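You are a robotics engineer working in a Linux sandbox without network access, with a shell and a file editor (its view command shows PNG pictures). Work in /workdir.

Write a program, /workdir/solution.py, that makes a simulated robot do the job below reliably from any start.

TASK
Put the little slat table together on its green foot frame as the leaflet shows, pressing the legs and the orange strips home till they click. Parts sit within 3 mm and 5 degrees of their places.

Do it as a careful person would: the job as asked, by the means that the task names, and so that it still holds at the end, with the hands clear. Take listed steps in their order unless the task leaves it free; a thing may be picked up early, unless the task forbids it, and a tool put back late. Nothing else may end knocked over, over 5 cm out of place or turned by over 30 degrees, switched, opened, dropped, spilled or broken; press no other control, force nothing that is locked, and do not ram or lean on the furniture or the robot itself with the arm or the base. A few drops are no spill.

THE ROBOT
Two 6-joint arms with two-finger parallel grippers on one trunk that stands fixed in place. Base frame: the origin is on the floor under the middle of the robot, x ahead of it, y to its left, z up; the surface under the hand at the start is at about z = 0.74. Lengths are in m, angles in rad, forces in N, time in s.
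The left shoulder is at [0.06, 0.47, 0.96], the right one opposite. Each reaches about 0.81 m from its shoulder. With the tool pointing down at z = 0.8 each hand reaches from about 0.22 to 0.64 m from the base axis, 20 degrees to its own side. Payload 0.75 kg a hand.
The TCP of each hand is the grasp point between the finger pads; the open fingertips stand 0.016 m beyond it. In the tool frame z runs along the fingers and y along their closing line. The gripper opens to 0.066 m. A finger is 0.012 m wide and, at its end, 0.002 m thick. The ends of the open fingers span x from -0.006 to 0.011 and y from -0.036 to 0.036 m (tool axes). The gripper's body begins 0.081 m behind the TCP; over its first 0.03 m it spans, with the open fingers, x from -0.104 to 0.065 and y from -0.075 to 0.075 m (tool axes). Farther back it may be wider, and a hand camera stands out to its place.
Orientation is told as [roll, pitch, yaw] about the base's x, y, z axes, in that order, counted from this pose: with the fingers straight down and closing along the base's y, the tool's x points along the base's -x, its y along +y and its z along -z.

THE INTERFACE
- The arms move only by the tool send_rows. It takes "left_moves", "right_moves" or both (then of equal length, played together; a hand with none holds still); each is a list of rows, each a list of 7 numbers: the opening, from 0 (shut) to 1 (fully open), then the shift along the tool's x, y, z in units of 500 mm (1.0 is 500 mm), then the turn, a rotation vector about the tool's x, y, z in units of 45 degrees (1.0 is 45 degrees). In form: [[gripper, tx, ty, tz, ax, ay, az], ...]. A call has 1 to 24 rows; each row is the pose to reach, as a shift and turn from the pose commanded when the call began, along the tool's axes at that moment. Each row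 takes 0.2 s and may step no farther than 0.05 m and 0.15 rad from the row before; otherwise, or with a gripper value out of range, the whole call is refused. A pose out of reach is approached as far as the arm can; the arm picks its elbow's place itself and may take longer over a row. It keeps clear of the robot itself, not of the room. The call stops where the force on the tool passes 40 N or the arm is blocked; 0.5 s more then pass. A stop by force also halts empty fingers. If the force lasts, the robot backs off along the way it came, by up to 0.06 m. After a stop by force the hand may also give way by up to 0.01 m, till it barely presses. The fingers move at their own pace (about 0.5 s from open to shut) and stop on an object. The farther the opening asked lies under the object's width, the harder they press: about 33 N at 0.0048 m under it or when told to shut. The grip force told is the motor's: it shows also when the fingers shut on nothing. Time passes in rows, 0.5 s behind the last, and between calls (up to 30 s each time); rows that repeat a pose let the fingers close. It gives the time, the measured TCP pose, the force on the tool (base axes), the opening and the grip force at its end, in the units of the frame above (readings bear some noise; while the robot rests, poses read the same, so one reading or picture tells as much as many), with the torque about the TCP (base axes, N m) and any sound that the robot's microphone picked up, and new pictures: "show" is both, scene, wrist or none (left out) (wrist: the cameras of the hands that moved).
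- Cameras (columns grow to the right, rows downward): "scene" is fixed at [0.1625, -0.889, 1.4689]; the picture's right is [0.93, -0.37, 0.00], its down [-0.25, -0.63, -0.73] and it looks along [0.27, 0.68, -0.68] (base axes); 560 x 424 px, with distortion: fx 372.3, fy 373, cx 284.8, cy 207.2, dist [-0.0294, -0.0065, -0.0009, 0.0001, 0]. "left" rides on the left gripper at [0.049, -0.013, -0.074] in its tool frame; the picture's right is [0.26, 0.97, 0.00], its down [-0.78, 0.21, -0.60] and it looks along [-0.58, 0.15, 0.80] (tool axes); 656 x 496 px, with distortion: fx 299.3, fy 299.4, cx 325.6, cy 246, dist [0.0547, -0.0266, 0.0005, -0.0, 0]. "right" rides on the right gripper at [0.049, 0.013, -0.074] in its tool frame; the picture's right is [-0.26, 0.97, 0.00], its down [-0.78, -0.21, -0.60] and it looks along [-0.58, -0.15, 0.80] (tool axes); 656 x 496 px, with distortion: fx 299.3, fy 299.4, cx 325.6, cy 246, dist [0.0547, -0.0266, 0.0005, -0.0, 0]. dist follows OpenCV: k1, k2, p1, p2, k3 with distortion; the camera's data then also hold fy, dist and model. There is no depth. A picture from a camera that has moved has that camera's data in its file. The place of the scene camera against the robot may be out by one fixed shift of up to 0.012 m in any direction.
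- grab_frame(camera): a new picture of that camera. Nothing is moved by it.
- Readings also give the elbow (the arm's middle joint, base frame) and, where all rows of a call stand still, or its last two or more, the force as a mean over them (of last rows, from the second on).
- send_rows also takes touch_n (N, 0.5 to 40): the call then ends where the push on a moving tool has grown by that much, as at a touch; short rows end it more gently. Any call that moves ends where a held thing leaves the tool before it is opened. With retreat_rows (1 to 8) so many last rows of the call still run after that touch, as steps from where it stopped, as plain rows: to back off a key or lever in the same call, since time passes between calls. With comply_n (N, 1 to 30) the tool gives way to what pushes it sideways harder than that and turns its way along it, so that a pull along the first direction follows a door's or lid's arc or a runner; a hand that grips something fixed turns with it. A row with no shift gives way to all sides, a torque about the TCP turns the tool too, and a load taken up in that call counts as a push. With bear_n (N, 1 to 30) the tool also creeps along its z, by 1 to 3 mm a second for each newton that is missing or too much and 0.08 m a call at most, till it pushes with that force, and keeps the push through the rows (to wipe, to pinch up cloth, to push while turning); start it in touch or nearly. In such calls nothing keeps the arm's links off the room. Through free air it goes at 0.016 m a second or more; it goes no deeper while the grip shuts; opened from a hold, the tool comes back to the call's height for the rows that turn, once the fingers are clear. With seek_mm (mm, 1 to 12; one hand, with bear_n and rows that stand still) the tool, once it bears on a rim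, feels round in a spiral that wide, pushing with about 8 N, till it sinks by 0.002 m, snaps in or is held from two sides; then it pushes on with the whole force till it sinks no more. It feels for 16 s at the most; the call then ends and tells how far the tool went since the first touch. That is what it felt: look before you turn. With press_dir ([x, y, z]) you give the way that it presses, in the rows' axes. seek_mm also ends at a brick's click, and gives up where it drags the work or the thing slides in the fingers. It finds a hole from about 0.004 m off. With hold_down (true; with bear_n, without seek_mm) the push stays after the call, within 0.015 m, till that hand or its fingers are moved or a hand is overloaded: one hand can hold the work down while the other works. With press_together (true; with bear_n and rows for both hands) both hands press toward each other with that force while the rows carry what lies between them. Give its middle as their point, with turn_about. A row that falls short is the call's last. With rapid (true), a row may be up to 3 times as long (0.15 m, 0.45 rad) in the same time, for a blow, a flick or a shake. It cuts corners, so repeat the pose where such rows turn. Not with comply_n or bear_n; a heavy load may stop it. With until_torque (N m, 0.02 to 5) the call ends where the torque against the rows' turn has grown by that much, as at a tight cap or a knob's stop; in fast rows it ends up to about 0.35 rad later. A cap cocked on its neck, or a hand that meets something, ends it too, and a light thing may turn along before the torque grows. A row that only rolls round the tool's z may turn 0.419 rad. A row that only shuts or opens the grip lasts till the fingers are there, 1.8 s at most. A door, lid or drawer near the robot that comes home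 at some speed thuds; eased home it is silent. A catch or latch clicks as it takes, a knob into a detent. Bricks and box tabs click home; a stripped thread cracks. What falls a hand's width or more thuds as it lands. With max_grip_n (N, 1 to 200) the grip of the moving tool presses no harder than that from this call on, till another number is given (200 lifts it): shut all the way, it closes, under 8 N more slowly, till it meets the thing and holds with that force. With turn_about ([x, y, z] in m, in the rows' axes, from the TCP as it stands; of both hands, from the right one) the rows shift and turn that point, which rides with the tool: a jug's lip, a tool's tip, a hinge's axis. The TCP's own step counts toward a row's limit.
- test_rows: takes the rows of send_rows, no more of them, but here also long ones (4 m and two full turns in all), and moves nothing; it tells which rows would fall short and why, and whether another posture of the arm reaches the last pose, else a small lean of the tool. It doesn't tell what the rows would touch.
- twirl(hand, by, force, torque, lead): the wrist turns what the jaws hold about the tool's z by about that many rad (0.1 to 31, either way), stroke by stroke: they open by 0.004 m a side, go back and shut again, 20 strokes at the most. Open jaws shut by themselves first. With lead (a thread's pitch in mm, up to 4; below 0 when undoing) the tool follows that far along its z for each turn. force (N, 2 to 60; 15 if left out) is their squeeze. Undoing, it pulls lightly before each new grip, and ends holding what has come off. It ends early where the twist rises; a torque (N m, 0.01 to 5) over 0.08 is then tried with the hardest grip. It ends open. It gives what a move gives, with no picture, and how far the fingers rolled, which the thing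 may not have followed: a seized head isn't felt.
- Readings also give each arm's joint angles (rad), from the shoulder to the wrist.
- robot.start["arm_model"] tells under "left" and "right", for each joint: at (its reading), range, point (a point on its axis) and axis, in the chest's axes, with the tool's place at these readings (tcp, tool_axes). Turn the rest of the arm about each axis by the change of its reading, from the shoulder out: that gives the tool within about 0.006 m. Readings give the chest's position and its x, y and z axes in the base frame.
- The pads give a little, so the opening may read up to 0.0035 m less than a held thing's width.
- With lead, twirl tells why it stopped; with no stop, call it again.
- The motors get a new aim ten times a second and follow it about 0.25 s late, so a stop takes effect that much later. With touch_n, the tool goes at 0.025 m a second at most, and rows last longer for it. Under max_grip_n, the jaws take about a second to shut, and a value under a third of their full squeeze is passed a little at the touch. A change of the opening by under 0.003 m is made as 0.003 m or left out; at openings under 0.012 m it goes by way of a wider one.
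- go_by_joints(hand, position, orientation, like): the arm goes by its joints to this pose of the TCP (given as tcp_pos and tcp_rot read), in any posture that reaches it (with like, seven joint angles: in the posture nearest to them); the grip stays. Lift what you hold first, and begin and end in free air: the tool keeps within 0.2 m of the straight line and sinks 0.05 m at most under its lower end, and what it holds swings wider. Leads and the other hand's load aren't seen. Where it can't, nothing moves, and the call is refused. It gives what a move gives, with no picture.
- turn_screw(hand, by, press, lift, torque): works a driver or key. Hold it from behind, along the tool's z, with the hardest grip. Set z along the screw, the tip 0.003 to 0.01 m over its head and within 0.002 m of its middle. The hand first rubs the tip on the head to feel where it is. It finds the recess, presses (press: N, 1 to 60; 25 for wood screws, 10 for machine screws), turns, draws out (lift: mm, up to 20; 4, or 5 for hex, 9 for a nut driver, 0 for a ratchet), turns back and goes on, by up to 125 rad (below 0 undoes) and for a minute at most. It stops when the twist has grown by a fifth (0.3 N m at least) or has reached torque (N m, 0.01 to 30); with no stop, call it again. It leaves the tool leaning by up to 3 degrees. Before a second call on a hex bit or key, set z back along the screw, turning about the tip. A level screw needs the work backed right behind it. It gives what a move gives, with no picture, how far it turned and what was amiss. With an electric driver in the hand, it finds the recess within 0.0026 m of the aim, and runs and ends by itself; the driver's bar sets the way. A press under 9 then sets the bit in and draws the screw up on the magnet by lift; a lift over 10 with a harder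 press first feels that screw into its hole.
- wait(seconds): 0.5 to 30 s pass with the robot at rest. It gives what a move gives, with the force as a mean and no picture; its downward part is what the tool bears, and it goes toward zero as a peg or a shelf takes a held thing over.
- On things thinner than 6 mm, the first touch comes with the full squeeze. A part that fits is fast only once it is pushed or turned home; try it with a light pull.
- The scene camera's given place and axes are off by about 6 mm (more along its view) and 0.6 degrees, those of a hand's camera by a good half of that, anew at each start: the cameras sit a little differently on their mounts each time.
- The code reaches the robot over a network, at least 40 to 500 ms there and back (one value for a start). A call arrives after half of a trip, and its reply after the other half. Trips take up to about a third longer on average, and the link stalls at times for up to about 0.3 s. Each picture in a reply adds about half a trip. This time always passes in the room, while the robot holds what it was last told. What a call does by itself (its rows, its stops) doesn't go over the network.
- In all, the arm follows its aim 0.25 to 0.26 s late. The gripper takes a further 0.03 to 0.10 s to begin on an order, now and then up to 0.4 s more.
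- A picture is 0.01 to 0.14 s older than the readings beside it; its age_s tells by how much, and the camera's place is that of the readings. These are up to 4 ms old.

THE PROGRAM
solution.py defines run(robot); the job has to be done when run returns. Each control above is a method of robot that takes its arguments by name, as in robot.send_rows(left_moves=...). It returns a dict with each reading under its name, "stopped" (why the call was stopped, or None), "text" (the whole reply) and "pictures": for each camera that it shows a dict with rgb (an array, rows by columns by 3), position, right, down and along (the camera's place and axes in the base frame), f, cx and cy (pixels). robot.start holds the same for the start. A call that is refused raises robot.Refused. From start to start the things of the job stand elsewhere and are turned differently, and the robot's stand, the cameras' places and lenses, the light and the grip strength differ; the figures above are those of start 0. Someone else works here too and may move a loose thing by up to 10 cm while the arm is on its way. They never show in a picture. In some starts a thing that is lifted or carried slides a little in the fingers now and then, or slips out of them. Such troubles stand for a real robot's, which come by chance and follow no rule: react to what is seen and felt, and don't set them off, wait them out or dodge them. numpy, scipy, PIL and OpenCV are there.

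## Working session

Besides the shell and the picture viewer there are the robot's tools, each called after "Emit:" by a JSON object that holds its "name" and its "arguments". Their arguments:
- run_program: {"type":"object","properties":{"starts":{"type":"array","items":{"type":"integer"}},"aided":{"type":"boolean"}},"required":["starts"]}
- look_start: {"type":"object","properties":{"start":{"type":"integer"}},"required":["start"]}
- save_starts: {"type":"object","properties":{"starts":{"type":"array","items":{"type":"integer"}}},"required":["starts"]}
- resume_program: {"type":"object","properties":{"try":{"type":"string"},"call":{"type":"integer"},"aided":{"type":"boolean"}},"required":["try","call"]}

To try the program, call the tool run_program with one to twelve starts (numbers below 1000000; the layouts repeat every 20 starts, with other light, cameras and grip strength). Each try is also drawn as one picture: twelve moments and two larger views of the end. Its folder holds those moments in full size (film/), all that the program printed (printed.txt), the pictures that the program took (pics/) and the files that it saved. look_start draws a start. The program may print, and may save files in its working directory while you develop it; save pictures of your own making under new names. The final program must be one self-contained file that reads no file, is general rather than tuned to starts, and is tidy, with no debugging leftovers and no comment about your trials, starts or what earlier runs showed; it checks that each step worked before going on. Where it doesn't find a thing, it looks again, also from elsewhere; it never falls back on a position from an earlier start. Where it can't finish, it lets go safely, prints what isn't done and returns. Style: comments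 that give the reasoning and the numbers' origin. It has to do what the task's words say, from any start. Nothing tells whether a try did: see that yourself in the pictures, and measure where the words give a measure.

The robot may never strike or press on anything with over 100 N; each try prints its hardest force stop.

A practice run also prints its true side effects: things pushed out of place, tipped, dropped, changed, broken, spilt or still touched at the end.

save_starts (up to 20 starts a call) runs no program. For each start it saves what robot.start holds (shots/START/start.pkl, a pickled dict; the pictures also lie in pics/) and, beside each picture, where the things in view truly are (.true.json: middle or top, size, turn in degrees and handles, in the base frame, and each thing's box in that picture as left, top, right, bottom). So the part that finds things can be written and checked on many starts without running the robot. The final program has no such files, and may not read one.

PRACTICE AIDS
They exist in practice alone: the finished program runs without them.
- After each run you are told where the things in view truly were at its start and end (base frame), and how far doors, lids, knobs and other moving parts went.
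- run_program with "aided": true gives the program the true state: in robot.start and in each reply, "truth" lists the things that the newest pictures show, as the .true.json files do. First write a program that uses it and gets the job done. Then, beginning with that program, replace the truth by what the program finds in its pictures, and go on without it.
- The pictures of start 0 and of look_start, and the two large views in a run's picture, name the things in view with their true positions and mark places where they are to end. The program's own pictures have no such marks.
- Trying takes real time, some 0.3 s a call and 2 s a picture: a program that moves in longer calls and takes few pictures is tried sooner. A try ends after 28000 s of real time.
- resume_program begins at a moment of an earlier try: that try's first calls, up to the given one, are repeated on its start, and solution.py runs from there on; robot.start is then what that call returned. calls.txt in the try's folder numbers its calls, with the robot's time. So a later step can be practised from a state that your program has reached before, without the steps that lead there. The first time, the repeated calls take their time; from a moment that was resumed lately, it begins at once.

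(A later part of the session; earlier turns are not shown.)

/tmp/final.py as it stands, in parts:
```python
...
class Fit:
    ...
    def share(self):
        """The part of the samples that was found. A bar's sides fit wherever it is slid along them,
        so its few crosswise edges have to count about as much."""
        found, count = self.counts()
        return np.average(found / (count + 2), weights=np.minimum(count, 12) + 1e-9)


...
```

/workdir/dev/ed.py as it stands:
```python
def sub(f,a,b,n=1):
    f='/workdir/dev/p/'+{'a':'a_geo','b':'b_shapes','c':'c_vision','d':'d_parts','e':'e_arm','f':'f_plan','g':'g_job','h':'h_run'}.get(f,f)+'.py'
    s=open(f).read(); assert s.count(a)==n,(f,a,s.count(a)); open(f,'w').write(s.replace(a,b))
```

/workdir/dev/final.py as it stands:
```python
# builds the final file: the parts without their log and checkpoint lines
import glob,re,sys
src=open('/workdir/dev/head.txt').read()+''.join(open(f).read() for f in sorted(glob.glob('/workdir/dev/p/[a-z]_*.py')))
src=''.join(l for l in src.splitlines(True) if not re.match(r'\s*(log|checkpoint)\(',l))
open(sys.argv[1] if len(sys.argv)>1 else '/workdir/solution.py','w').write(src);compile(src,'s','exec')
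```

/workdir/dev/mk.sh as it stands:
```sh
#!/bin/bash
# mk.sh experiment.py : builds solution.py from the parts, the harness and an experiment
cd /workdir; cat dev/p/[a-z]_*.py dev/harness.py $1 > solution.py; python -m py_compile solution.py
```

```bash
cd /workdir; cut -c1-200 runs/037_start825/log.txt | head -70; cat runs/037_start825/printed.txt | tail; sed -n 255,375p dev/p/g_job.py
```

```text
#203 top [001]
#203 top [002]
#205 top [003]
#205 search rail 0.56 [250.0 -333.0] 12 0 
#205 top [004]
#205 search rail 0.39 [250.0 -327.0] 10 0 
#207 top [005]
#207 search rail 0.55 [250.0 -333.0] 14 0 
#207 top [006]
#207 search rail 0.35 [250.0 -327.0] 10 0 
#209 top [007]
#209 top [008]
#211 top [009]
#211 top [010]
#213 top [011]
#213 search rail 0.26 [268.0 -318.0] 6 0 
#213 top [012]
#215 top [013]
#215 search rail 0.26 [268.0 -318.0] 6 0 
#215 top [014]
#219 leaning 9 [262.4 -333.8 794.6 -47.9 428.7 219.2] 5 
#219 kinds [(False, 128, np.float64(0.61)), (False, 155, np.float64(0.64)), (False, 224, np.float64(0.88)), (False, 211, np.float64(0.8)), (True, 42, np.float64(0.49))] 
#219 again rail  [259.0 -331.7 785.9 7.7 476.1 227.6] [015]
#219 === FOUND rail [259.0 -331.7 785.9 7.7 476.1 227.6] 
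#219 HOLD rail 0.1 right [-46.6 0.0] 
#221 look rail 239 [78.3 82.5 74.0 0.0] [-1.1 2.4 3.5 18.7 11.9 -6.5] [016]
#223 look rail 292 [70.3 70.2 70.4 0.0] [-0.3 -0.3 -0.2 4.4 2.9 2.3] [017]
#225 look rail 292 [65.3 55.3 75.3 0.0] [0.1 0.6 0.0 5.9 0.7 0.8] [018]
#226   nudge [1 1 0] step [-5.4 11.9 0.0 8.4 -8.6 -7.2] err [-0.1 2.8 1.5 -1.1 -5.5 -1.7] miss [1.8 0.3 -1.0 -2.6 -0.7 1.2] 
#227   nudge [0 1 0] step [0.0 -4.3 0.0 1.5 4.9 1.3] err [-3.4 -16.7 -0.3 3.6 -7.1 -2.5] miss [2.8 -1.1 4.4 7.9 21.8 1.3] 
#228   nudge [1 1 0] step [3.4 16.8 0.0 -3.8 7.5 2.7] err [3.1 -5.7 0.1 -1.1 -0.6 1.8] miss [0.9 -0.8 1.3 -2.4 4.2 2.5] 
#229   nudge [1 1 0] step [-3.1 5.8 0.0 1.3 0.4 -1.9] err [-2.1 2.8 -0.1 0.6 -0.5 0.3] miss [1.2 0.3 -0.4 -0.0 -3.7 -2.9] 
#230 gripped 20.9 [1.4 0.1 -0.6 1.1 -2.5 -3.6] 
#233 in hand rail 188 [79.4 74.6 84.3 0.0] [0.5 -0.0 -0.2 0.8 0.2 5.4] [019]
#233 table 336 [72.4 69.9 60.2 87.1] [0.4 -0.9 0.8 -1.0 1.1 -0.9] [020]
#235   nudge [0 0 0] step [0.0 0.0 0.0 -4.3 -9.4 6.1] err [0.2 0.1 1.6 -1.7 2.6 -2.2] miss [0.9 0.3 2.0 4.9 -4.7 -2.9] 
#236 in hand rail 188 [83.3 79.5 87.1 0.0] [-0.0 -0.0 -0.0 -1.2 0.2 -0.3] [021]
#236 table 233 [68.4 70.8 56.8 77.6] [-0.3 -0.1 -0.0 1.7 1.5 -0.5] [022]
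#236 hover [0.7 0.4 -1.9 7.6 -6.6 -3.0] 
#237   nudge [0 1 0] step [0.0 3.7 0.0 2.3 -5.8 2.5] err [-0.5 -1.1 -0.1 4.2 -4.0 -2.4] miss [-1.0 -0.9 -0.9 0.3 -0.4 -0.4] 
#238   nudge [0 1 0] step [0.0 6.1 0.0 -3.2 1.4 1.5] err [0.3 -1.4 0.3 0.2 -1.0 1.6] miss [-0.4 -0.2 -0.8 4.0 -5.3 1.5] 
#239   nudge [0 1 0] step [0.0 6.2 0.0 -0.7 -2.1 -1.1] err [-0.0 -1.7 1.0 0.7 -3.5 1.0] miss [-0.8 -0.2 -0.9 4.0 -5.2 1.4] 
#240   nudge [0 1 0] step [0.0 6.2 0.0 -0.6 -0.4 -1.1] err [-0.2 -0.2 0.6 2.1 -1.2 0.2] miss [-0.3 -0.4 -0.1 3.4 -10.4 1.2] 
#240 engaged [-0.3 -0.4 7.9 3.4 -10.4 1.2] [-1.0 -0.8 0.1] 
#241 in hand rail 188 [85.9 80.3 91.4 0.0] [-0.0 -0.0 0.0 -0.8 0.2 -0.5] [023]
#241 table 191 [74.0 75.4 52.8 93.8] [0.1 0.1 -0.1 1.0 1.5 0.2] [024]
#241 holes [0.3 0.7 -7.1 0.3 0.5 -8.7] 
#245 table 320 [70.1 78.3 56.7 75.4] [0.3 -0.3 -0.3 -1.9 -5.0 -1.6] [025]
#245 sits rail 294 [83.7 75.9 91.5 0.0] [-0.2 0.2 1.0 -0.2 0.0 0.6] [026]
#246 END 152 
        fit = fitter(picture, thing.kind.model, inverse(camera) @ thing.place, sigma, reaches,
                     moved(others(near, [thing]), inverse(thing.place)))
        log("look", thing.kind.name, len(fit.found), np.r_[fit.share(), fit.shares()] * 100, untwist(inverse(thing.place) @ camera @ fit.pose) * 1000, pic=(picture, fit))
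        one_sided = (thing.kind.span or thing is self.frame) and fit.shares()[:2].min() < 0.18
        if fit.share() < 0.35 or one_sided or abs((inverse(thing.place) @ camera @ fit.pose)[0, 3]) > SLID:
            raise Trouble(f"the {thing.kind.name} is not where it was")
        thing.place = camera @ fit.pose
        return picture

    def grasp(self, arm, thing, hold, from_hand=False):
        """Comes at the thing from its top, looking three times on the way, and shuts the fingers on it.
        What leans, or is held up by the other hand, may be a centimetre off at the first look."""
        def goal(above):
            return thing.place @ at(z=above) @ hold

        kind = thing.kind
        clear = kind.height - carry(hold, PAD)[2] + 0.012  # this much higher, the fingertips pass over it
        arm.travel(goal(max(clear + 0.01, 0.05)))
        lying = not from_hand and thing.place[2, 2] > np.cos(2.5 * DEG)
        self.look_at(arm, thing, *(((8, 24), LYING) if lying else ((8, 24, 48), LOOSE)))
        arm.glide(goal(clear))
        picture = self.look_at(arm, thing, (4, 12), 1.5 * JUST_SEEN)
        if from_hand and shows_underside(picture, thing):
            raise Trouble(f"the {kind.name} turns its underside to the hand")
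        arm.settle(goal(clear), ROUGHLY)
        arm.glide(goal(3 * MM), pace=0.012)
        self.look_at(arm, thing, (4, 12), 1.5 * JUST_SEEN)
        arm.settle(goal(0), CLOSELY)
        arm.grip(0)
        log("gripped", round(arm.width * 1000, 1), arm.miss(goal(0)) * 1000)
        if not arm.holds(kind.width):
            raise Trouble(f"the fingers did not close on the {kind.name}")
        # The pads centre a part and turn it square to them; it keeps its place and pitch along them.
        held = inverse(arm.tool()) @ thing.place
        thing.held = pose(about_y(np.arctan2(held[0, 2], held[2, 2])), held[:3, 3] * [1, 0, 1])

    def take(self, arm, thing, hold, turn):
        """Picks the thing up."""
        kind, thing.place = thing.kind, thing.place @ at(yaw=turn)
        self.clear_for(arm)
        arm.opening = kind.width + 2 * MARGIN
        self.grasp(arm, thing, hold)
        # Straight up, except that a part under an overhang is first drawn out.
        start, shift = arm.tool(), way_out(kind, thing.place, moved(self.assembly(), self.frame.place))
        arm.glide(at(z=0.03) @ start, pace=0.012)
        if shift[:3, 3].any():
            arm.glide(at(z=0.04) @ shift @ start)

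    def release(self, arm, thing, rise):
        """Opens a little, so as not to push the neighbours, and rises."""
        arm.grip(thing.kind.width + (2 * MARGIN if thing.kind in (FOOT, LEGS) else 4 * MM))
        thing.held = None
        arm.glide(at(z=rise) @ arm.tool())

    def lay_down(self, arm, thing, place):
        def goal(above):
            return at(z=above) @ place @ inverse(thing.held)

        if thing.kind is LEGS:
            # A leg stands only in the holder, whose holes are as narrow as a socket.
            holder, = self.of_kind(LEG_HOLDER)
            local, top = inverse(holder.place) @ place, HOLDER[0].size[2]
            taken = [(inverse(holder.place) @ leg.place)[0, 3] for leg in self.of_kind(LEGS) if leg is not thing]
            x = min(HOLDER_HOLES, key=lambda x: abs(x - local[0, 3]) + sum(abs(x - other) < 0.02 for other in taken))
            self.engage(arm, thing, holder, [*HOLDER, Ring(at(x, 0, top), 0.0087, "hole")],
                        at(x, 0, top - SOCKET_TOP + LEG_SEAT, heading(local)))
            place = holder.place @ at(x, 0, LEGS.level - TABLE, heading(local))
        else:
            arm.travel(way_out(thing.kind, place, moved(self.assembly(), self.frame.place)) @ goal(0.03), thing.held)
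            self.look_in_hand(arm.picture(), thing, (4, 12, 32))
            arm.glide(goal(0.025), goal(0.01))
            arm.settle(at(z=0.006) @ place, ROUGHLY, thing.held)
        arm.glide(goal(-1 * MM), pace=0.005, free=False)
        log("laid", arm.miss(place, thing.held) * 1000)
        lies = arm.tool() @ thing.held
        thing.place = at(*lies[:2, 3], place[2, 3], heading(lies))
        self.release(arm, thing, 0.03)

    def choose_hold(self, things, place, on_top=False):
        """The best way to carry one of the things to the place: arm, thing, hold, and the part's turn
        at either end. On top of the table nothing stands in the hand's way."""
        best = (DETOUR if on_top else np.inf, None)
        for arm, thing in itertools.product(self.arms, things):
            kind, around = thing.kind, self.obstacles(thing)
            picking = hold_costs(arm, kind, thing.place, around if thing.place[2, 3] < TABLE + RAIL_SEAT - 0.01 else [])
            placing = hold_costs(arm, kind, place, [] if on_top else around)
            costs = carry_costs(kind, picking, placing) + (arm not in self.at_work) / 2
            k = costs.argmin()
            way = (arm, thing, kind.holds[k][0], kind.turns[picking[k].argmin()], kind.turns[placing[k].argmin()])
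            best = min(best, (costs[k], way), key=lambda choice: choice[0])
        log("HOLD", things[0].kind.name, round(best[0], 1), *((best[1][0].side, untwist(best[1][2] @ inverse(pose(FINGERS_DOWN)))[[0, 4]] * 1000) if best[1] else ()))
        return best[1]

    def choose_spot(self, thing, kind, picking):
        site = self.frame.place if self.built else self.site
        later = others(self.things, [thing]) + moved(FINISHED, site)
        seats = site @ np.array(dict(STEPS)[kind])
        return choose_spot(self.arms, kind, picking, seats, self.obstacles(thing), later, self.ground)

    def pass_on(self, giver, thing, rolls, kind, hold):
        """The other hand takes the bar by its free end, coming from a side that lies further round it
        by one of the `rolls`. To that hand, the bar is of the given kind."""
        taker, offered = self.other(giver), Thing(kind)
        for roll in 2 * rolls:
            self.look_in_hand(giver.picture(), thing, (4, 12, 32))
            middle = thing.held @ at(z=thing.kind.height / 2)
            in_hand = middle @ pose(about_x(roll)) @ at(z=-kind.height / 2, yaw=np.pi)
            giver.travel(choose_meeting((giver, taker), (inverse(in_hand), hold)) @ inverse(in_hand))
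            offered.place, taker.opening = giver.tool() @ in_hand, kind.width + 4 * MARGIN
            self.at_work = [giver, taker]
            try:
                self.grasp(taker, offered, hold, from_hand=True)
                thing.kind, thing.held, self.at_work = kind, offered.held, [taker, giver]
            except Trouble as trouble:
                log("TROUBLE", trouble)
                print(f"Passing a {kind.name} on: {trouble}.")
            holding, empty = self.at_work
            empty.grip(OPENING)
            empty.glide(empty.tool() @ at(z=-0.07))
            self.clear_for(holding)
            if holding is taker:
```

View /workdir/runs/037_start825/film.png

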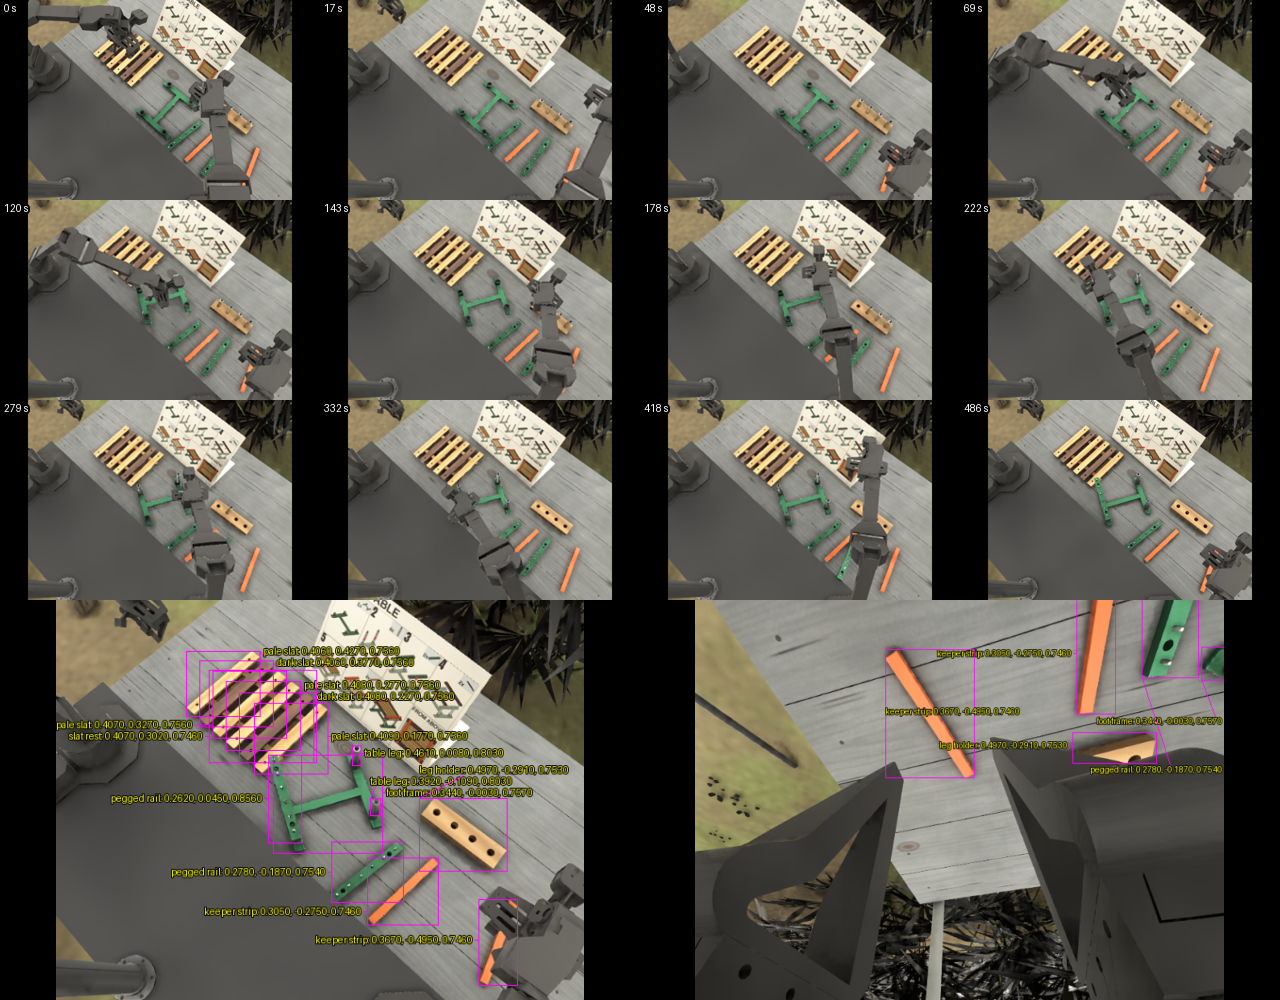

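```bash
cd /workdir; echo "036_start829 257" > dev/case.txt
```

```text
(no output)
```

Emit:
{"name": "resume_program", "arguments": {"try": "036_start829", "call": 261}}

```text
start 829: the program ran to its end; ended at 490 s after 52 calls; force stops 0; side effects: none; picture: runs/038_start829/film.png
truly, at the start (base frame, m): foot frame middle [0.376, 0.03, 0.757], turned -114.0 degrees; pegged rail middle [0.291, -0.159, 0.754], turned -85.0 degrees; pegged rail middle [0.293, -0.26, 0.754], turned -90.0 degrees; dark slat middle [0.324, 0.408, 0.756], turned -1.0 degrees; pale slat middle [0.325, 0.458, 0.756], turned -1.0 degrees; pale slat middle [0.323, 0.358, 0.756], turned -1.0 degrees; pale slat middle [0.322, 0.308, 0.756], turned -1.0 degrees; pale slat middle [0.321, 0.208, 0.756], turned -1.0 degrees; dark slat middle [0.322, 0.258, 0.756], turned -1.0 degrees; table leg middle [0.476, -0.16, 0.797], turned -91.0 degrees; table leg middle [0.475, -0.21, 0.797], turned -91.0 degrees; table leg middle [0.474, -0.26, 0.797], turned -91.0 degrees; table leg middle [0.474, -0.31, 0.797], turned -91.0 degrees; keeper strip middle [0.291, -0.217, 0.746], turned -94.0 degrees; keeper strip middle [0.377, -0.42, 0.746], turned -107.0 degrees; leg holder middle [0.475, -0.235, 0.753], turned -91.0 degrees
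truly, at the end (base frame, m): foot frame middle [0.378, 0.012, 0.757], turned -30.0 degrees; pegged rail middle [0.46, -0.036, 0.856], turned 151.0 degrees; pegged rail middle [0.296, 0.058, 0.856], turned -29.0 degrees; dark slat middle [0.324, 0.408, 0.756], turned -1.0 degrees; pale slat middle [0.325, 0.458, 0.756], turned -1.0 degrees; pale slat middle [0.323, 0.358, 0.756], turned -1.0 degrees; pale slat middle [0.322, 0.308, 0.756], turned -1.0 degrees; pale slat middle [0.321, 0.208, 0.756], turned -1.0 degrees; dark slat middle [0.322, 0.258, 0.756], turned -1.0 degrees; table leg middle [0.494, 0.024, 0.803], turned -32.0 degrees; table leg middle [0.427, -0.094, 0.803], turned -89.0 degrees; keeper strip middle [0.291, -0.217, 0.746], turned -94.0 degrees; keeper strip middle [0.377, -0.42, 0.746], turned -107.0 degrees; slat rest middle [0.323, 0.333, 0.746], turned -91.0 degrees; leg holder middle [0.474, -0.236, 0.753], turned -91.0 degrees
```

```bash
cd /workdir; grep -v nudge runs/038_start829/log.txt | cut -c1-200 | grep -v ' top ' | head -50; cat runs/038_start829/printed.txt | tail; echo "036_start835 469" > dev/case.txt
```

```text
#251 search rail 0.39 [433.0 -264.0] 0 1 
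#251 search rail 0.29 [433.0 -264.0] 0 1 
#255 search rail 0.27 [574.0 108.0] 58 3 
#257 search rail 0.22 [604.0 -282.0] 174 0 
#257 search rail 0.27 [574.0 108.0] 58 3 
#259 search rail 0.31 [646.0 114.0] 50 0 
#259 search rail 0.33 [643.0 114.0] 48 0 
#261 search rail 0.24 [346.0 3.0] 150 1 
#263 search rail 0.34 [487.0 -51.0] 60 0 
#263 search rail 0.43 [487.0 -51.0] 60 1 
#268 leaning 9 [428.5 -268.1 777.6 -1.4 -253.7 -10.7] 11 
#268 kinds [(False, 146, np.float64(0.86)), (False, 170, np.float64(0.62)), (False, 133, np.float64(0.93)), (False, 238, np.float64(0.96)), (False, 174, np.float64(0.66)), (False, 242, np.float64(0.97
#268 again rail  [433.5 -263.5 763.2 -1.4 -225.7 -5.7] [015]
#268 === FOUND rail [433.5 -263.5 763.2 -1.4 -225.7 -5.7] 
#268 HOLD rail 0.8 right [-45.2 87.3] 
#270 look rail 292 [91.7 92.1 91.2 0.0] [-0.0 0.2 0.5 -6.5 -0.4 0.3] [016]
#272 look rail 289 [84.8 85.2 84.4 0.0] [0.0 -0.1 -0.0 0.8 -1.3 1.0] [017]
#274 look rail 278 [78.1 76.5 79.7 0.0] [-0.0 0.1 -0.0 0.5 0.9 0.6] [018]
#276 gripped 21.1 [-0.3 -0.1 -0.6 1.1 2.9 -8.1] 
#279 in hand rail 254 [80.0 75.4 84.5 0.0] [-0.2 0.0 -0.2 1.9 -1.0 0.1] [019]
#279 table 277 [72.1 60.3 60.9 95.2] [-0.3 -0.7 0.7 -2.9 2.5 1.4] [020]
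#282 in hand rail 253 [79.4 74.2 84.5 0.0] [0.0 0.0 -0.0 1.2 -0.2 -0.1] [021]
#282 table 177 [70.0 73.3 43.8 92.9] [-0.3 0.6 -0.1 0.7 0.6 0.0] [022]
#285 hover [0.0 0.3 -3.2 3.1 0.2 -0.3] 
#289 engaged [0.5 -0.1 8.5 2.5 -12.2 -0.2] [-1.1 -2.4 -0.5] 
#290 in hand rail 253 [82.7 75.3 90.1 0.0] [-0.0 0.0 -0.0 -0.3 0.4 -0.1] [023]
#290 table 145 [65.5 66.7 43.3 86.4] [-0.2 -0.1 -0.2 0.2 -0.4 -0.6] [024]
#290 holes [-0.4 -0.2 -7.5 -0.5 -0.1 -9.2] 
#294 table 282 [66.8 71.0 52.0 77.4] [1.6 0.2 -0.5 1.2 2.0 -0.2] [025]
#294 sits rail 290 [80.3 70.8 89.7 0.0] [-0.2 0.9 0.9 -0.2 1.2 1.0] [026]
#296 END 140 
```

Emit:
{"name": "resume_program", "arguments": {"try": "036_start835", "call": 473}}

```text
start 835: the program ran to its end; ended at 914 s after 51 calls; force stops 0; side effects: none; picture: runs/039_start835/film.png
truly, at the start (base frame, m): foot frame middle [0.456, -0.009, 0.757], turned -177.0 degrees; pegged rail middle [0.245, -0.082, 0.754], turned 37.0 degrees; pegged rail middle [0.557, -0.321, 0.754], turned -3.0 degrees; dark slat middle [0.341, 0.371, 0.756], turned 13.0 degrees; pale slat middle [0.33, 0.42, 0.756], turned 13.0 degrees; pale slat middle [0.352, 0.322, 0.756], turned 13.0 degrees; pale slat middle [0.363, 0.273, 0.756], turned 13.0 degrees; pale slat middle [0.385, 0.176, 0.756], turned 13.0 degrees; dark slat middle [0.374, 0.225, 0.756], turned 13.0 degrees; table leg middle [0.488, -0.181, 0.797], turned -88.0 degrees; table leg middle [0.489, -0.231, 0.797], turned -88.0 degrees; table leg middle [0.49, -0.281, 0.797], turned -88.0 degrees; table leg middle [0.492, -0.331, 0.797], turned -88.0 degrees; keeper strip middle [0.323, -0.221, 0.746], turned -83.0 degrees; keeper strip middle [0.281, -0.384, 0.746], turned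 -113.0 degrees; leg holder middle [0.49, -0.256, 0.753], turned -88.0 degrees
truly, at the end (base frame, m): foot frame middle [0.431, -0.002, 0.757], turned 130.0 degrees; pegged rail middle [0.37, 0.071, 0.856], turned -50.0 degrees; pegged rail middle [0.492, -0.074, 0.856], turned -50.0 degrees; dark slat middle [0.495, 0.054, 0.861], turned -50.0 degrees; pale slat middle [0.33, 0.42, 0.756], turned 13.0 degrees; pale slat middle [0.353, 0.319, 0.756], turned 11.0 degrees; pale slat middle [0.363, 0.273, 0.756], turned 13.0 degrees; pale slat middle [0.385, 0.176, 0.756], turned 13.0 degrees; dark slat middle [0.366, -0.056, 0.861], turned -50.0 degrees; table leg middle [0.421, 0.114, 0.803], turned -19.0 degrees; table leg middle [0.544, -0.03, 0.803], turned -37.0 degrees; table leg middle [0.44, -0.118, 0.803], turned -85.0 degrees; keeper strip middle [0.314, -0.227, 0.746], turned -83.0 degrees; keeper strip middle [0.281, -0.384, 0.746], turned -113.0 degrees; slat rest middle [0.357, 0.298, 0.746], turned -77.0 degrees; leg holder middle [0.489, -0.256, 0.753], turned -89.0 degrees
```

```bash
cd /workdir; grep -v nudge runs/039_start835/log.txt | cut -c1-160 | grep -v ' top ' | head -24; cat runs/039_start835/printed.txt | tail; echo "036_start836 358" > dev/case.txt
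```

```text
#468 search dark slat 0.48 [253.0 342.0] 6 0 
#468 search dark slat 0.3 [253.0 357.0] 2 0 
#468 search dark slat 0.42 [253.0 342.0] 2 0 
#468 search dark slat 0.31 [202.0 324.0] 4 0 
#470 search dark slat 0.48 [247.0 342.0] 6 1 
#470 search dark slat 0.28 [247.0 357.0] 2 1 
#476 search dark slat 0.63 [247.0 336.0] 10 0 
#476 search dark slat 0.4 [247.0 345.0] 10 1 
#478 search dark slat 0.62 [244.0 336.0] 10 0 
#478 search dark slat 0.43 [244.0 345.0] 10 1 
#482 leaning 9 [264.1 350.2 802.2 -11.6 431.7 53.1] 5 
#482 kinds [(False, 96, np.float64(0.77)), (False, 110, np.float64(0.73)), (False, 95, np.float64(0.75)), (False, 129, np.float64(0.8)), (True, 64, np.float64(0
#482 again dark slat  [264.3 347.1 793.8 -4.6 459.6 45.5] [015]
#482 === FOUND dark slat [264.3 347.1 793.8 -4.6 459.6 45.5] 
#482 HOLD dark slat 0.3 left [-64.6 0.0] 
#484 look dark slat 163 [81.8 79.3 84.4 0.0] [0.0 -1.4 1.2 1.5 4.8 -2.2] [016]
#486 look dark slat 158 [86.4 79.5 93.3 0.0] [1.2 -0.2 -0.6 0.1 -0.1 1.1] [017]
#489 look dark slat 160 [78.2 68.9 87.5 0.0] [0.0 0.0 -0.4 0.1 -0.6 1.4] [018]
#491 gripped 28.9 [2.2 0.3 -0.4 1.0 1.8 -1.3] 
#494 in hand dark slat 147 [68.4 79.7 57.1 0.0] [0.2 -0.0 -0.6 -0.7 -1.8 -1.3] [019]
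#494 table 205 [77.8 88.5 67.2 0.0] [0.2 0.9 1.5 0.3 2.7 1.5] [020]
#498 in hand dark slat 149 [60.9 70.2 51.7 0.0] [0.6 0.0 -0.1 -1.0 -5.3 0.4] [021]
#498 table 171 [79.4 86.7 65.3 86.4] [-0.1 0.1 -1.4 -3.8 1.1 1.1] [022]
#501 hover [0.1 -0.5 -1.8 -3.8 1.0 -3.9] 
```

Emit:
{"name": "resume_program", "arguments": {"try": "036_start836", "call": 362}}

```text
start 836: the program ran to its end; ended at 619 s after 55 calls; force stops 0; side effects: none; picture: runs/040_start836/film.png
truly, at the start (base frame, m): foot frame middle [0.303, -0.068, 0.757], turned 180.0 degrees; pegged rail middle [0.374, -0.213, 0.754], turned -90.0 degrees; pegged rail middle [0.337, -0.318, 0.754], turned -97.0 degrees; dark slat middle [0.365, 0.321, 0.756], turned -11.0 degrees; pale slat middle [0.375, 0.37, 0.756], turned -11.0 degrees; pale slat middle [0.356, 0.272, 0.756], turned -11.0 degrees; pale slat middle [0.346, 0.223, 0.756], turned -11.0 degrees; pale slat middle [0.328, 0.125, 0.756], turned -11.0 degrees; dark slat middle [0.337, 0.174, 0.756], turned -11.0 degrees; table leg middle [0.529, -0.129, 0.797], turned -87.0 degrees; table leg middle [0.532, -0.179, 0.797], turned -87.0 degrees; table leg middle [0.535, -0.229, 0.797], turned -87.0 degrees; table leg middle [0.537, -0.278, 0.797], turned -87.0 degrees; keeper strip middle [0.315, -0.265, 0.746], turned -91.0 degrees; keeper strip middle [0.401, -0.468, 0.746], turned -65.0 degrees; slat rest middle [0.351, 0.247, 0.746], turned -101.0 degrees
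truly, at the end (base frame, m): foot frame middle [0.337, -0.065, 0.757], turned -71.0 degrees; pegged rail middle [0.306, 0.025, 0.856], turned -71.0 degrees; pegged rail middle [0.367, -0.154, 0.856], turned -71.0 degrees; dark slat middle [0.416, -0.036, 0.861], turned -71.0 degrees; pale slat middle [0.374, 0.37, 0.756], turned -11.0 degrees; pale slat middle [0.356, 0.272, 0.756], turned -11.0 degrees; pale slat middle [0.346, 0.223, 0.756], turned -11.0 degrees; pale slat middle [0.328, 0.125, 0.756], turned -11.0 degrees; dark slat middle [0.256, -0.092, 0.861], turned -71.0 degrees; table leg middle [0.303, -0.176, 0.803], turned -85.0 degrees; table leg middle [0.432, -0.132, 0.803], turned -101.0 degrees; table leg middle [0.241, 0.003, 0.803], turned -41.0 degrees; table leg middle [0.37, 0.047, 0.803], turned -58.0 degrees; keeper strip middle [0.315, -0.265, 0.746], turned -91.0 degrees; keeper strip middle [0.401, -0.468, 0.746], turned -65.0 degrees; slat rest middle [0.351, 0.247, 0.746], turned -101.0 degrees
solution.py:1326: RuntimeWarning: Mean of empty slice.
  clear = min(fit.found.mean(), fit.share()) > 0.45 and fit.found.sum() > 40
  ret = ret.dtype.type(ret / rcount)
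```

```bash
cd /workdir/dev; python - <<'E'
from ed import sub
sub('g', "clear = min(fit.found.mean(), fit.share()) > 0.45 and fit.found.sum() > 40", "clear = fit.found.sum() > 40 and min(fit.found.mean(), fit.share()) > 0.45")
E
cat xg.py; cd ..; python dev/final.py; cp solution.py dev/final_v6.py; wc -l solution.py; awk 'length>120' solution.py; bash dev/mk.sh dev/xg.py
```

```text
import random
RNG = random.Random()
def print(*a, **k):
    import builtins
    if 'file' in k: return builtins.print(*a, **k)
    log('PRINT', *a)
    if str(a[0]).startswith(('Giving', 'Trace')) or 'Error' in str(a[0]): builtins.print(*a)
_take = Job.take
def take(self, arm, thing, hold, turn):
    _take(self, arm, thing, hold, turn)
    if thing.kind in (RAILS, STRIPS, PALE_SLATS, DARK_SLATS) and not getattr(thing, 'tried', False):
        thing.tried = True
        if RNG.random() < 0.6: arm.drop_row = RNG.randint(2, 7)
Job.take = take
_play = Arm.play
def play(self, aims):
    k = getattr(self, 'drop_row', 0)
    if not k or len(aims) < k + 4: return _play(self, aims)
    self.drop_row = 0; mode = RNG.random() < 0.5; log('=== DROP', k, mode)
    stop = _play(self, aims[:k])
    if stop: return stop
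    def send(aims, **kw):
        sc = np.array([0.5] * 3 + [np.pi / 4] * 3)
        self.call('send_rows', **{f'{self.side}_moves': [[self.opening / OPENING, *map(float, untwist(inverse(self.aim) @ a) / sc)] for a in aims]}, show='none', **kw); self.aim = aims[-1]
    if mode: send(aims[k:k + 1], max_grip_n=1)
    self.opening = self.width + 0.004
    if not self.reply['stopped']: send(aims[k + mode:k + 4], max_grip_n=200)
    self.aim, self.aim_known = forward(self.shoulder, self.q), False
    self.opening = 0; send([self.aim], max_grip_n=200)
    return 'the held thing left the tool (emulated)'
Arm.play = play
_run = run
def run(robot): dev_run(robot, _run)
1880 solution.py
```

Emit:
{"name": "run_program", "arguments": {"starts": [841,844,847,850,853,858]}}

```text
start 841: the program ran to its end; ended at 726 s after 436 calls; force stops 1, the hardest at 49 N; side effects: none; picture: runs/041_start841/film.png
truly, at the start (base frame, m): foot frame middle [0.398, 0.109, 0.757], turned 109.0 degrees; pegged rail middle [0.368, -0.08, 0.754], turned -100.0 degrees; pegged rail middle [0.372, -0.224, 0.754], turned -84.0 degrees; dark slat middle [0.387, 0.499, 0.756], turned -6.0 degrees; pale slat middle [0.392, 0.549, 0.756], turned -6.0 degrees; pale slat middle [0.382, 0.449, 0.756], turned -6.0 degrees; pale slat middle [0.376, 0.399, 0.756], turned -6.0 degrees; pale slat middle [0.365, 0.3, 0.756], turned -6.0 degrees; dark slat middle [0.371, 0.35, 0.756], turned -6.0 degrees; table leg middle [0.587, -0.094, 0.797], turned -100.0 degrees; table leg middle [0.578, -0.143, 0.797], turned -100.0 degrees; table leg middle [0.569, -0.192, 0.797], turned -100.0 degrees; table leg middle [0.56, -0.242, 0.797], turned -100.0 degrees; keeper strip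 middle [0.384, -0.169, 0.746], turned -90.0 degrees; keeper strip middle [0.419, -0.402, 0.746], turned -6.0 degrees; slat rest middle [0.379, 0.424, 0.746], turned -96.0 degrees
truly, at the end (base frame, m): foot frame middle [0.39, 0.024, 0.757], turned 150.0 degrees; pegged rail middle [0.472, -0.024, 0.856], turned 150.0 degrees; pegged rail middle [0.308, 0.072, 0.856], turned -30.0 degrees; dark slat middle [0.424, 0.47, 0.761], turned -6.0 degrees; pale slat middle [0.392, 0.549, 0.756], turned -6.0 degrees; pale slat middle [0.382, 0.45, 0.756], turned -7.0 degrees; pale slat middle [0.376, 0.399, 0.756], turned -6.0 degrees; pale slat middle [0.365, 0.3, 0.756], turned -6.0 degrees; dark slat middle [0.348, -0.05, 0.861], turned -30.0 degrees; table leg middle [0.274, 0.013, 0.803], turned -46.0 degrees; table leg middle [0.438, -0.083, 0.803], turned -92.0 degrees; table leg middle [0.342, 0.13, 0.803], turned -88.0 degrees; table leg middle [0.507, 0.035, 0.803], turned -121.0 degrees; keeper strip middle [0.385, -0.169, 0.746], turned -90.0 degrees; keeper strip middle [0.419, -0.402, 0.746], turned -6.0 degrees; slat rest middle [0.379, 0.424, 0.746], turned -96.0 degrees
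Giving up: the dark slat cannot be brought within reach. Not fitted: 1 x dark slat, 4 x pale slat, 2 x strip.

start 844: the program ran to its end; ended at 921 s after 677 calls; force stops 0; side effects: none; picture: runs/041_start844/film.png
truly, at the start (base frame, m): foot frame middle [0.469, -0.09, 0.757], turned -92.0 degrees; pegged rail middle [0.42, -0.258, 0.754], turned -90.0 degrees; pegged rail middle [0.557, -0.565, 0.754], turned 85.0 degrees; dark slat middle [0.414, 0.287, 0.756], turned 11.0 degrees; pale slat middle [0.404, 0.336, 0.756], turned 11.0 degrees; pale slat middle [0.424, 0.237, 0.756], turned 11.0 degrees; pale slat middle [0.433, 0.188, 0.756], turned 11.0 degrees; pale slat middle [0.453, 0.09, 0.756], turned 11.0 degrees; dark slat middle [0.443, 0.139, 0.756], turned 11.0 degrees; table leg middle [0.625, -0.303, 0.797], turned -86.0 degrees; table leg middle [0.629, -0.353, 0.797], turned -86.0 degrees; table leg middle [0.633, -0.402, 0.797], turned -86.0 degrees; table leg middle [0.637, -0.452, 0.797], turned -86.0 degrees; keeper strip middle [0.477, -0.356, 0.746], turned -114.0 degrees; keeper strip middle [0.451, -0.447, 0.746], turned -99.0 degrees; slat rest middle [0.428, 0.213, 0.746], turned -79.0 degrees
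truly, at the end (base frame, m): foot frame middle [0.438, -0.128, 0.757], turned -61.0 degrees; pegged rail middle [0.391, -0.046, 0.856], turned -61.0 degrees; pegged rail middle [0.484, -0.211, 0.856], turned 119.0 degrees; dark slat middle [0.363, -0.17, 0.861], turned -61.0 degrees; pale slat middle [0.423, -0.136, 0.861], turned 119.0 degrees; pale slat middle [0.392, -0.154, 0.861], turned -61.0 degrees; pale slat middle [0.453, -0.119, 0.861], turned -61.0 degrees; pale slat middle [0.482, -0.103, 0.861], turned -61.0 degrees; dark slat middle [0.511, -0.087, 0.861], turned -61.0 degrees; table leg middle [0.425, -0.245, 0.803], turned -75.0 degrees; table leg middle [0.332, -0.079, 0.803], turned -31.0 degrees; table leg middle [0.45, -0.012, 0.803], turned -46.0 degrees; table leg middle [0.544, -0.178, 0.803], turned -61.0 degrees; keeper strip middle [0.484, -0.211, 0.871], turned 119.0 degrees; keeper strip middle [0.391, -0.046, 0.871], turned -61.0 degrees; slat rest middle [0.427, 0.213, 0.746], turned -78.0 degrees

start 847: the program ran to its end; ended at 967 s after 706 calls; force stops 0; side effects: none; picture: runs/041_start847/film.png
truly, at the start (base frame, m): foot frame middle [0.435, -0.07, 0.757], turned -90.0 degrees; pegged rail middle [0.347, -0.526, 0.754], turned -44.0 degrees; pegged rail middle [0.325, -0.307, 0.754], turned -122.0 degrees; dark slat middle [0.417, 0.287, 0.756], turned -8.0 degrees; pale slat middle [0.424, 0.336, 0.756], turned -8.0 degrees; pale slat middle [0.41, 0.237, 0.756], turned -8.0 degrees; pale slat middle [0.403, 0.188, 0.756], turned -8.0 degrees; pale slat middle [0.389, 0.089, 0.756], turned -8.0 degrees; dark slat middle [0.396, 0.139, 0.756], turned -8.0 degrees; table leg middle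 [0.528, -0.287, 0.797], turned -93.0 degrees; table leg middle [0.525, -0.337, 0.797], turned -93.0 degrees; table leg middle [0.522, -0.387, 0.797], turned -93.0 degrees; table leg middle [0.519, -0.437, 0.797], turned -93.0 degrees; keeper strip middle [0.518, -0.209, 0.746], turned 90.0 degrees; keeper strip middle [0.64, -0.429, 0.746], turned -151.0 degrees; leg holder middle [0.524, -0.362, 0.753], turned -93.0 degrees
truly, at the end (base frame, m): foot frame middle [0.377, -0.107, 0.757], turned -59.0 degrees; pegged rail middle [0.33, -0.026, 0.856], turned -59.0 degrees; pegged rail middle [0.426, -0.189, 0.856], turned 121.0 degrees; dark slat middle [0.452, -0.063, 0.861], turned -59.0 degrees; pale slat middle [0.393, -0.099, 0.861], turned -59.0 degrees; pale slat middle [0.422, -0.082, 0.861], turned -59.0 degrees; pale slat middle [0.335, -0.134, 0.861], turned -59.0 degrees; pale slat middle [0.363, -0.115, 0.861], turned -59.0 degrees; dark slat middle [0.305, -0.15, 0.861], turned -59.0 degrees; table leg middle [0.367, -0.224, 0.803], turned -75.0 degrees; table leg middle [0.484, -0.154, 0.803], turned -90.0 degrees; table leg middle [0.387, 0.009, 0.803], turned -72.0 degrees; keeper strip middle [0.33, -0.026, 0.871], turned 121.0 degrees; keeper strip middle [0.426, -0.189, 0.871], turned -59.0 degrees; leg holder middle [0.523, -0.362, 0.753], turned -93.0 degrees; slat rest middle [0.407, 0.213, 0.746], turned -98.0 degrees

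start 850: the program ran to its end; ended at 1019 s after 453 calls; force stops 0; side effects: none; picture: runs/041_start850/film.png
truly, at the start (base frame, m): foot frame middle [0.481, 0.018, 0.757], turned -100.0 degrees; pegged rail middle [0.398, -0.156, 0.754], turned -89.0 degrees; pegged rail middle [0.416, -0.504, 0.754], turned 102.0 degrees; dark slat middle [0.52, 0.398, 0.756], turned -15.0 degrees; pale slat middle [0.533, 0.446, 0.756], turned -15.0 degrees; pale slat middle [0.507, 0.349, 0.756], turned -15.0 degrees; pale slat middle [0.494, 0.301, 0.756], turned -15.0 degrees; pale slat middle [0.467, 0.205, 0.756], turned -15.0 degrees; dark slat middle [0.48, 0.253, 0.756], turned -15.0 degrees; table leg middle [0.568, -0.211, 0.797], turned -76.0 degrees; table leg middle [0.58, -0.26, 0.797], turned -76.0 degrees; table leg middle [0.592, -0.308, 0.797], turned -76.0 degrees; table leg middle [0.604, -0.357, 0.797], turned -76.0 degrees; keeper strip middle [0.415, -0.27, 0.746], turned -63.0 degrees; keeper strip middle [0.407, -0.4, 0.746], turned -64.0 degrees; slat rest middle [0.5, 0.325, 0.746], turned -105.0 degrees
truly, at the end (base frame, m): foot frame middle [0.451, 0.01, 0.757], turned -30.0 degrees; pegged rail middle [0.533, -0.037, 0.856], turned -30.0 degrees; pegged rail middle [0.369, 0.058, 0.856], turned 150.0 degrees; dark slat middle [0.408, -0.063, 0.861], turned -30.0 degrees; pale slat middle [0.533, 0.446, 0.756], turned -15.0 degrees; pale slat middle [0.507, 0.349, 0.756], turned -15.0 degrees; pale slat middle [0.494, 0.301, 0.756], turned -15.0 degrees; pale slat middle [0.467, 0.204, 0.756], turned -14.0 degrees; dark slat middle [0.411, 0.218, 0.764], turned -21.0 degrees; table leg middle [0.567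, 0.022, 0.803], turned 0.0 degrees; table leg middle [0.403, 0.117, 0.803], turned 3.0 degrees; keeper strip middle [0.415, -0.27, 0.746], turned -63.0 degrees; keeper strip middle [0.407, -0.4, 0.746], turned -64.0 degrees; slat rest middle [0.5, 0.325, 0.746], turned -105.0 degrees; leg holder middle [0.585, -0.284, 0.753], turned -77.0 degrees
Giving up: the dark slat could not be fitted. Not fitted: 1 x dark slat, 4 x pale slat, 2 x strip.

start 853: the program ran to its end; ended at 1811 s after 624 calls; force stops 0; side effects: ct slat2 is still touched; picture: runs/041_start853/film.png
truly, at the start (base frame, m): foot frame middle [0.339, -0.071, 0.757], turned -13.0 degrees; pegged rail middle [0.32, -0.249, 0.754], turned -100.0 degrees; pegged rail middle [0.299, -0.368, 0.754], turned -89.0 degrees; dark slat middle [0.345, 0.351, 0.756], turned 14.0 degrees; pale slat middle [0.333, 0.399, 0.756], turned 14.0 degrees; pale slat middle [0.357, 0.302, 0.756], turned 14.0 degrees; pale slat middle [0.369, 0.254, 0.756], turned 14.0 degrees; pale slat middle [0.393, 0.157, 0.756], turned 14.0 degrees; dark slat middle [0.381, 0.205, 0.756], turned 14.0 degrees; table leg middle [0.527, -0.29, 0.797], turned -91.0 degrees; table leg middle [0.527, -0.34, 0.797], turned -91.0 degrees; table leg middle [0.526, -0.39, 0.797], turned -91.0 degrees; table leg middle [0.526, -0.44, 0.797], turned -91.0 degrees; keeper strip middle [0.278, -0.317, 0.746], turned -91.0 degrees; keeper strip middle [0.267, -0.499, 0.746], turned 166.0 degrees; slat rest middle [0.363, 0.278, 0.746], turned -76.0 degrees
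truly, at the end (base frame, m): foot frame middle [0.327, -0.055, 0.757], turned 109.0 degrees; pegged rail middle [0.359, -0.144, 0.856], turned 110.0 degrees; pegged rail middle [0.296, 0.035, 0.856], turned -70.0 degrees; dark slat middle [0.248, -0.083, 0.861], turned -71.0 degrees; pale slat middle [0.333, 0.399, 0.756], turned 14.0 degrees; pale slat middle [0.272, 0.224, 0.793], turned -3.0 degrees; pale slat middle [0.376, -0.037, 0.861], turned -70.0 degrees; pale slat middle [0.393, 0.157, 0.756], turned 14.0 degrees; dark slat middle [0.408, -0.025, 0.861], turned -71.0 degrees; table leg middle [0.294, -0.167, 0.803], turned -52.0 degrees; table leg middle [0.422, -0.122, 0.803], turned -85.0 degrees; keeper strip middle [0.278, -0.317, 0.746], turned -91.0 degrees; keeper strip middle [0.267, -0.499, 0.746], turned 166.0 degrees; slat rest middle [0.363, 0.278, 0.746], turned -76.0 degrees; leg holder middle [0.524, -0.366, 0.753], turned -90.0 degrees
Giving up: a pale slat has rolled over and could not be set right. Not fitted: 3 x pale slat, 2 x strip.

start 858: the program ran to its end; ended at 1317 s after 758 calls; force stops 0; side effects: none; picture: runs/041_start858/film.png
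truly, at the start (base frame, m): foot frame middle [0.382, -0.126, 0.757], turned -99.0 degrees; pegged rail middle [0.279, -0.36, 0.754], turned -88.0 degrees; pegged rail middle [0.304, -0.433, 0.754], turned -90.0 degrees; dark slat middle [0.409, 0.275, 0.756], turned -13.0 degrees; pale slat middle [0.42, 0.324, 0.756], turned -13.0 degrees; pale slat middle [0.397, 0.227, 0.756], turned -13.0 degrees; pale slat middle [0.386, 0.178, 0.756], turned -13.0 degrees; pale slat middle [0.363, 0.081, 0.756], turned -13.0 degrees; dark slat middle [0.374, 0.129, 0.756], turned -13.0 degrees; table leg middle [0.478, -0.306, 0.797], turned -85.0 degrees; table leg middle [0.482, -0.356, 0.797], turned -85.0 degrees; table leg middle [0.486, -0.406, 0.797], turned -85.0 degrees; table leg middle [0.49, -0.456, 0.797], turned -85.0 degrees; keeper strip middle [0.314, -0.56, 0.746], turned 80.0 degrees; keeper strip middle [0.261, -0.495, 0.746], turned -97.0 degrees; slat rest middle [0.392, 0.202, 0.746], turned -103.0 degrees
truly, at the end (base frame, m): foot frame middle [0.336, -0.12, 0.757], turned -70.0 degrees; pegged rail middle [0.368, -0.209, 0.856], turned -71.0 degrees; pegged rail middle [0.303, -0.031, 0.856], turned -70.0 degrees; dark slat middle [0.255, -0.149, 0.861], turned -70.0 degrees; pale slat middle [0.288, -0.137, 0.861], turned -70.0 degrees; pale slat middle [0.351, -0.114, 0.861], turned -70.0 degrees; pale slat middle [0.383, -0.103, 0.861], turned -70.0 degrees; pale slat middle [0.32, -0.126, 0.861], turned -70.0 degrees; dark slat middle [0.416, -0.092, 0.861], turned 110.0 degrees; table leg middle [0.303, -0.232, 0.803], turned -55.0 degrees; table leg middle [0.24, -0.053, 0.803], turned -40.0 degrees; table leg middle [0.432, -0.186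, 0.803], turned -102.0 degrees; keeper strip middle [0.368, -0.209, 0.871], turned 110.0 degrees; keeper strip middle [0.303, -0.031, 0.871], turned -70.0 degrees; leg holder middle [0.483, -0.381, 0.753], turned -86.0 degrees; slat rest middle [0.392, 0.202, 0.746], turned -103.0 degrees
```

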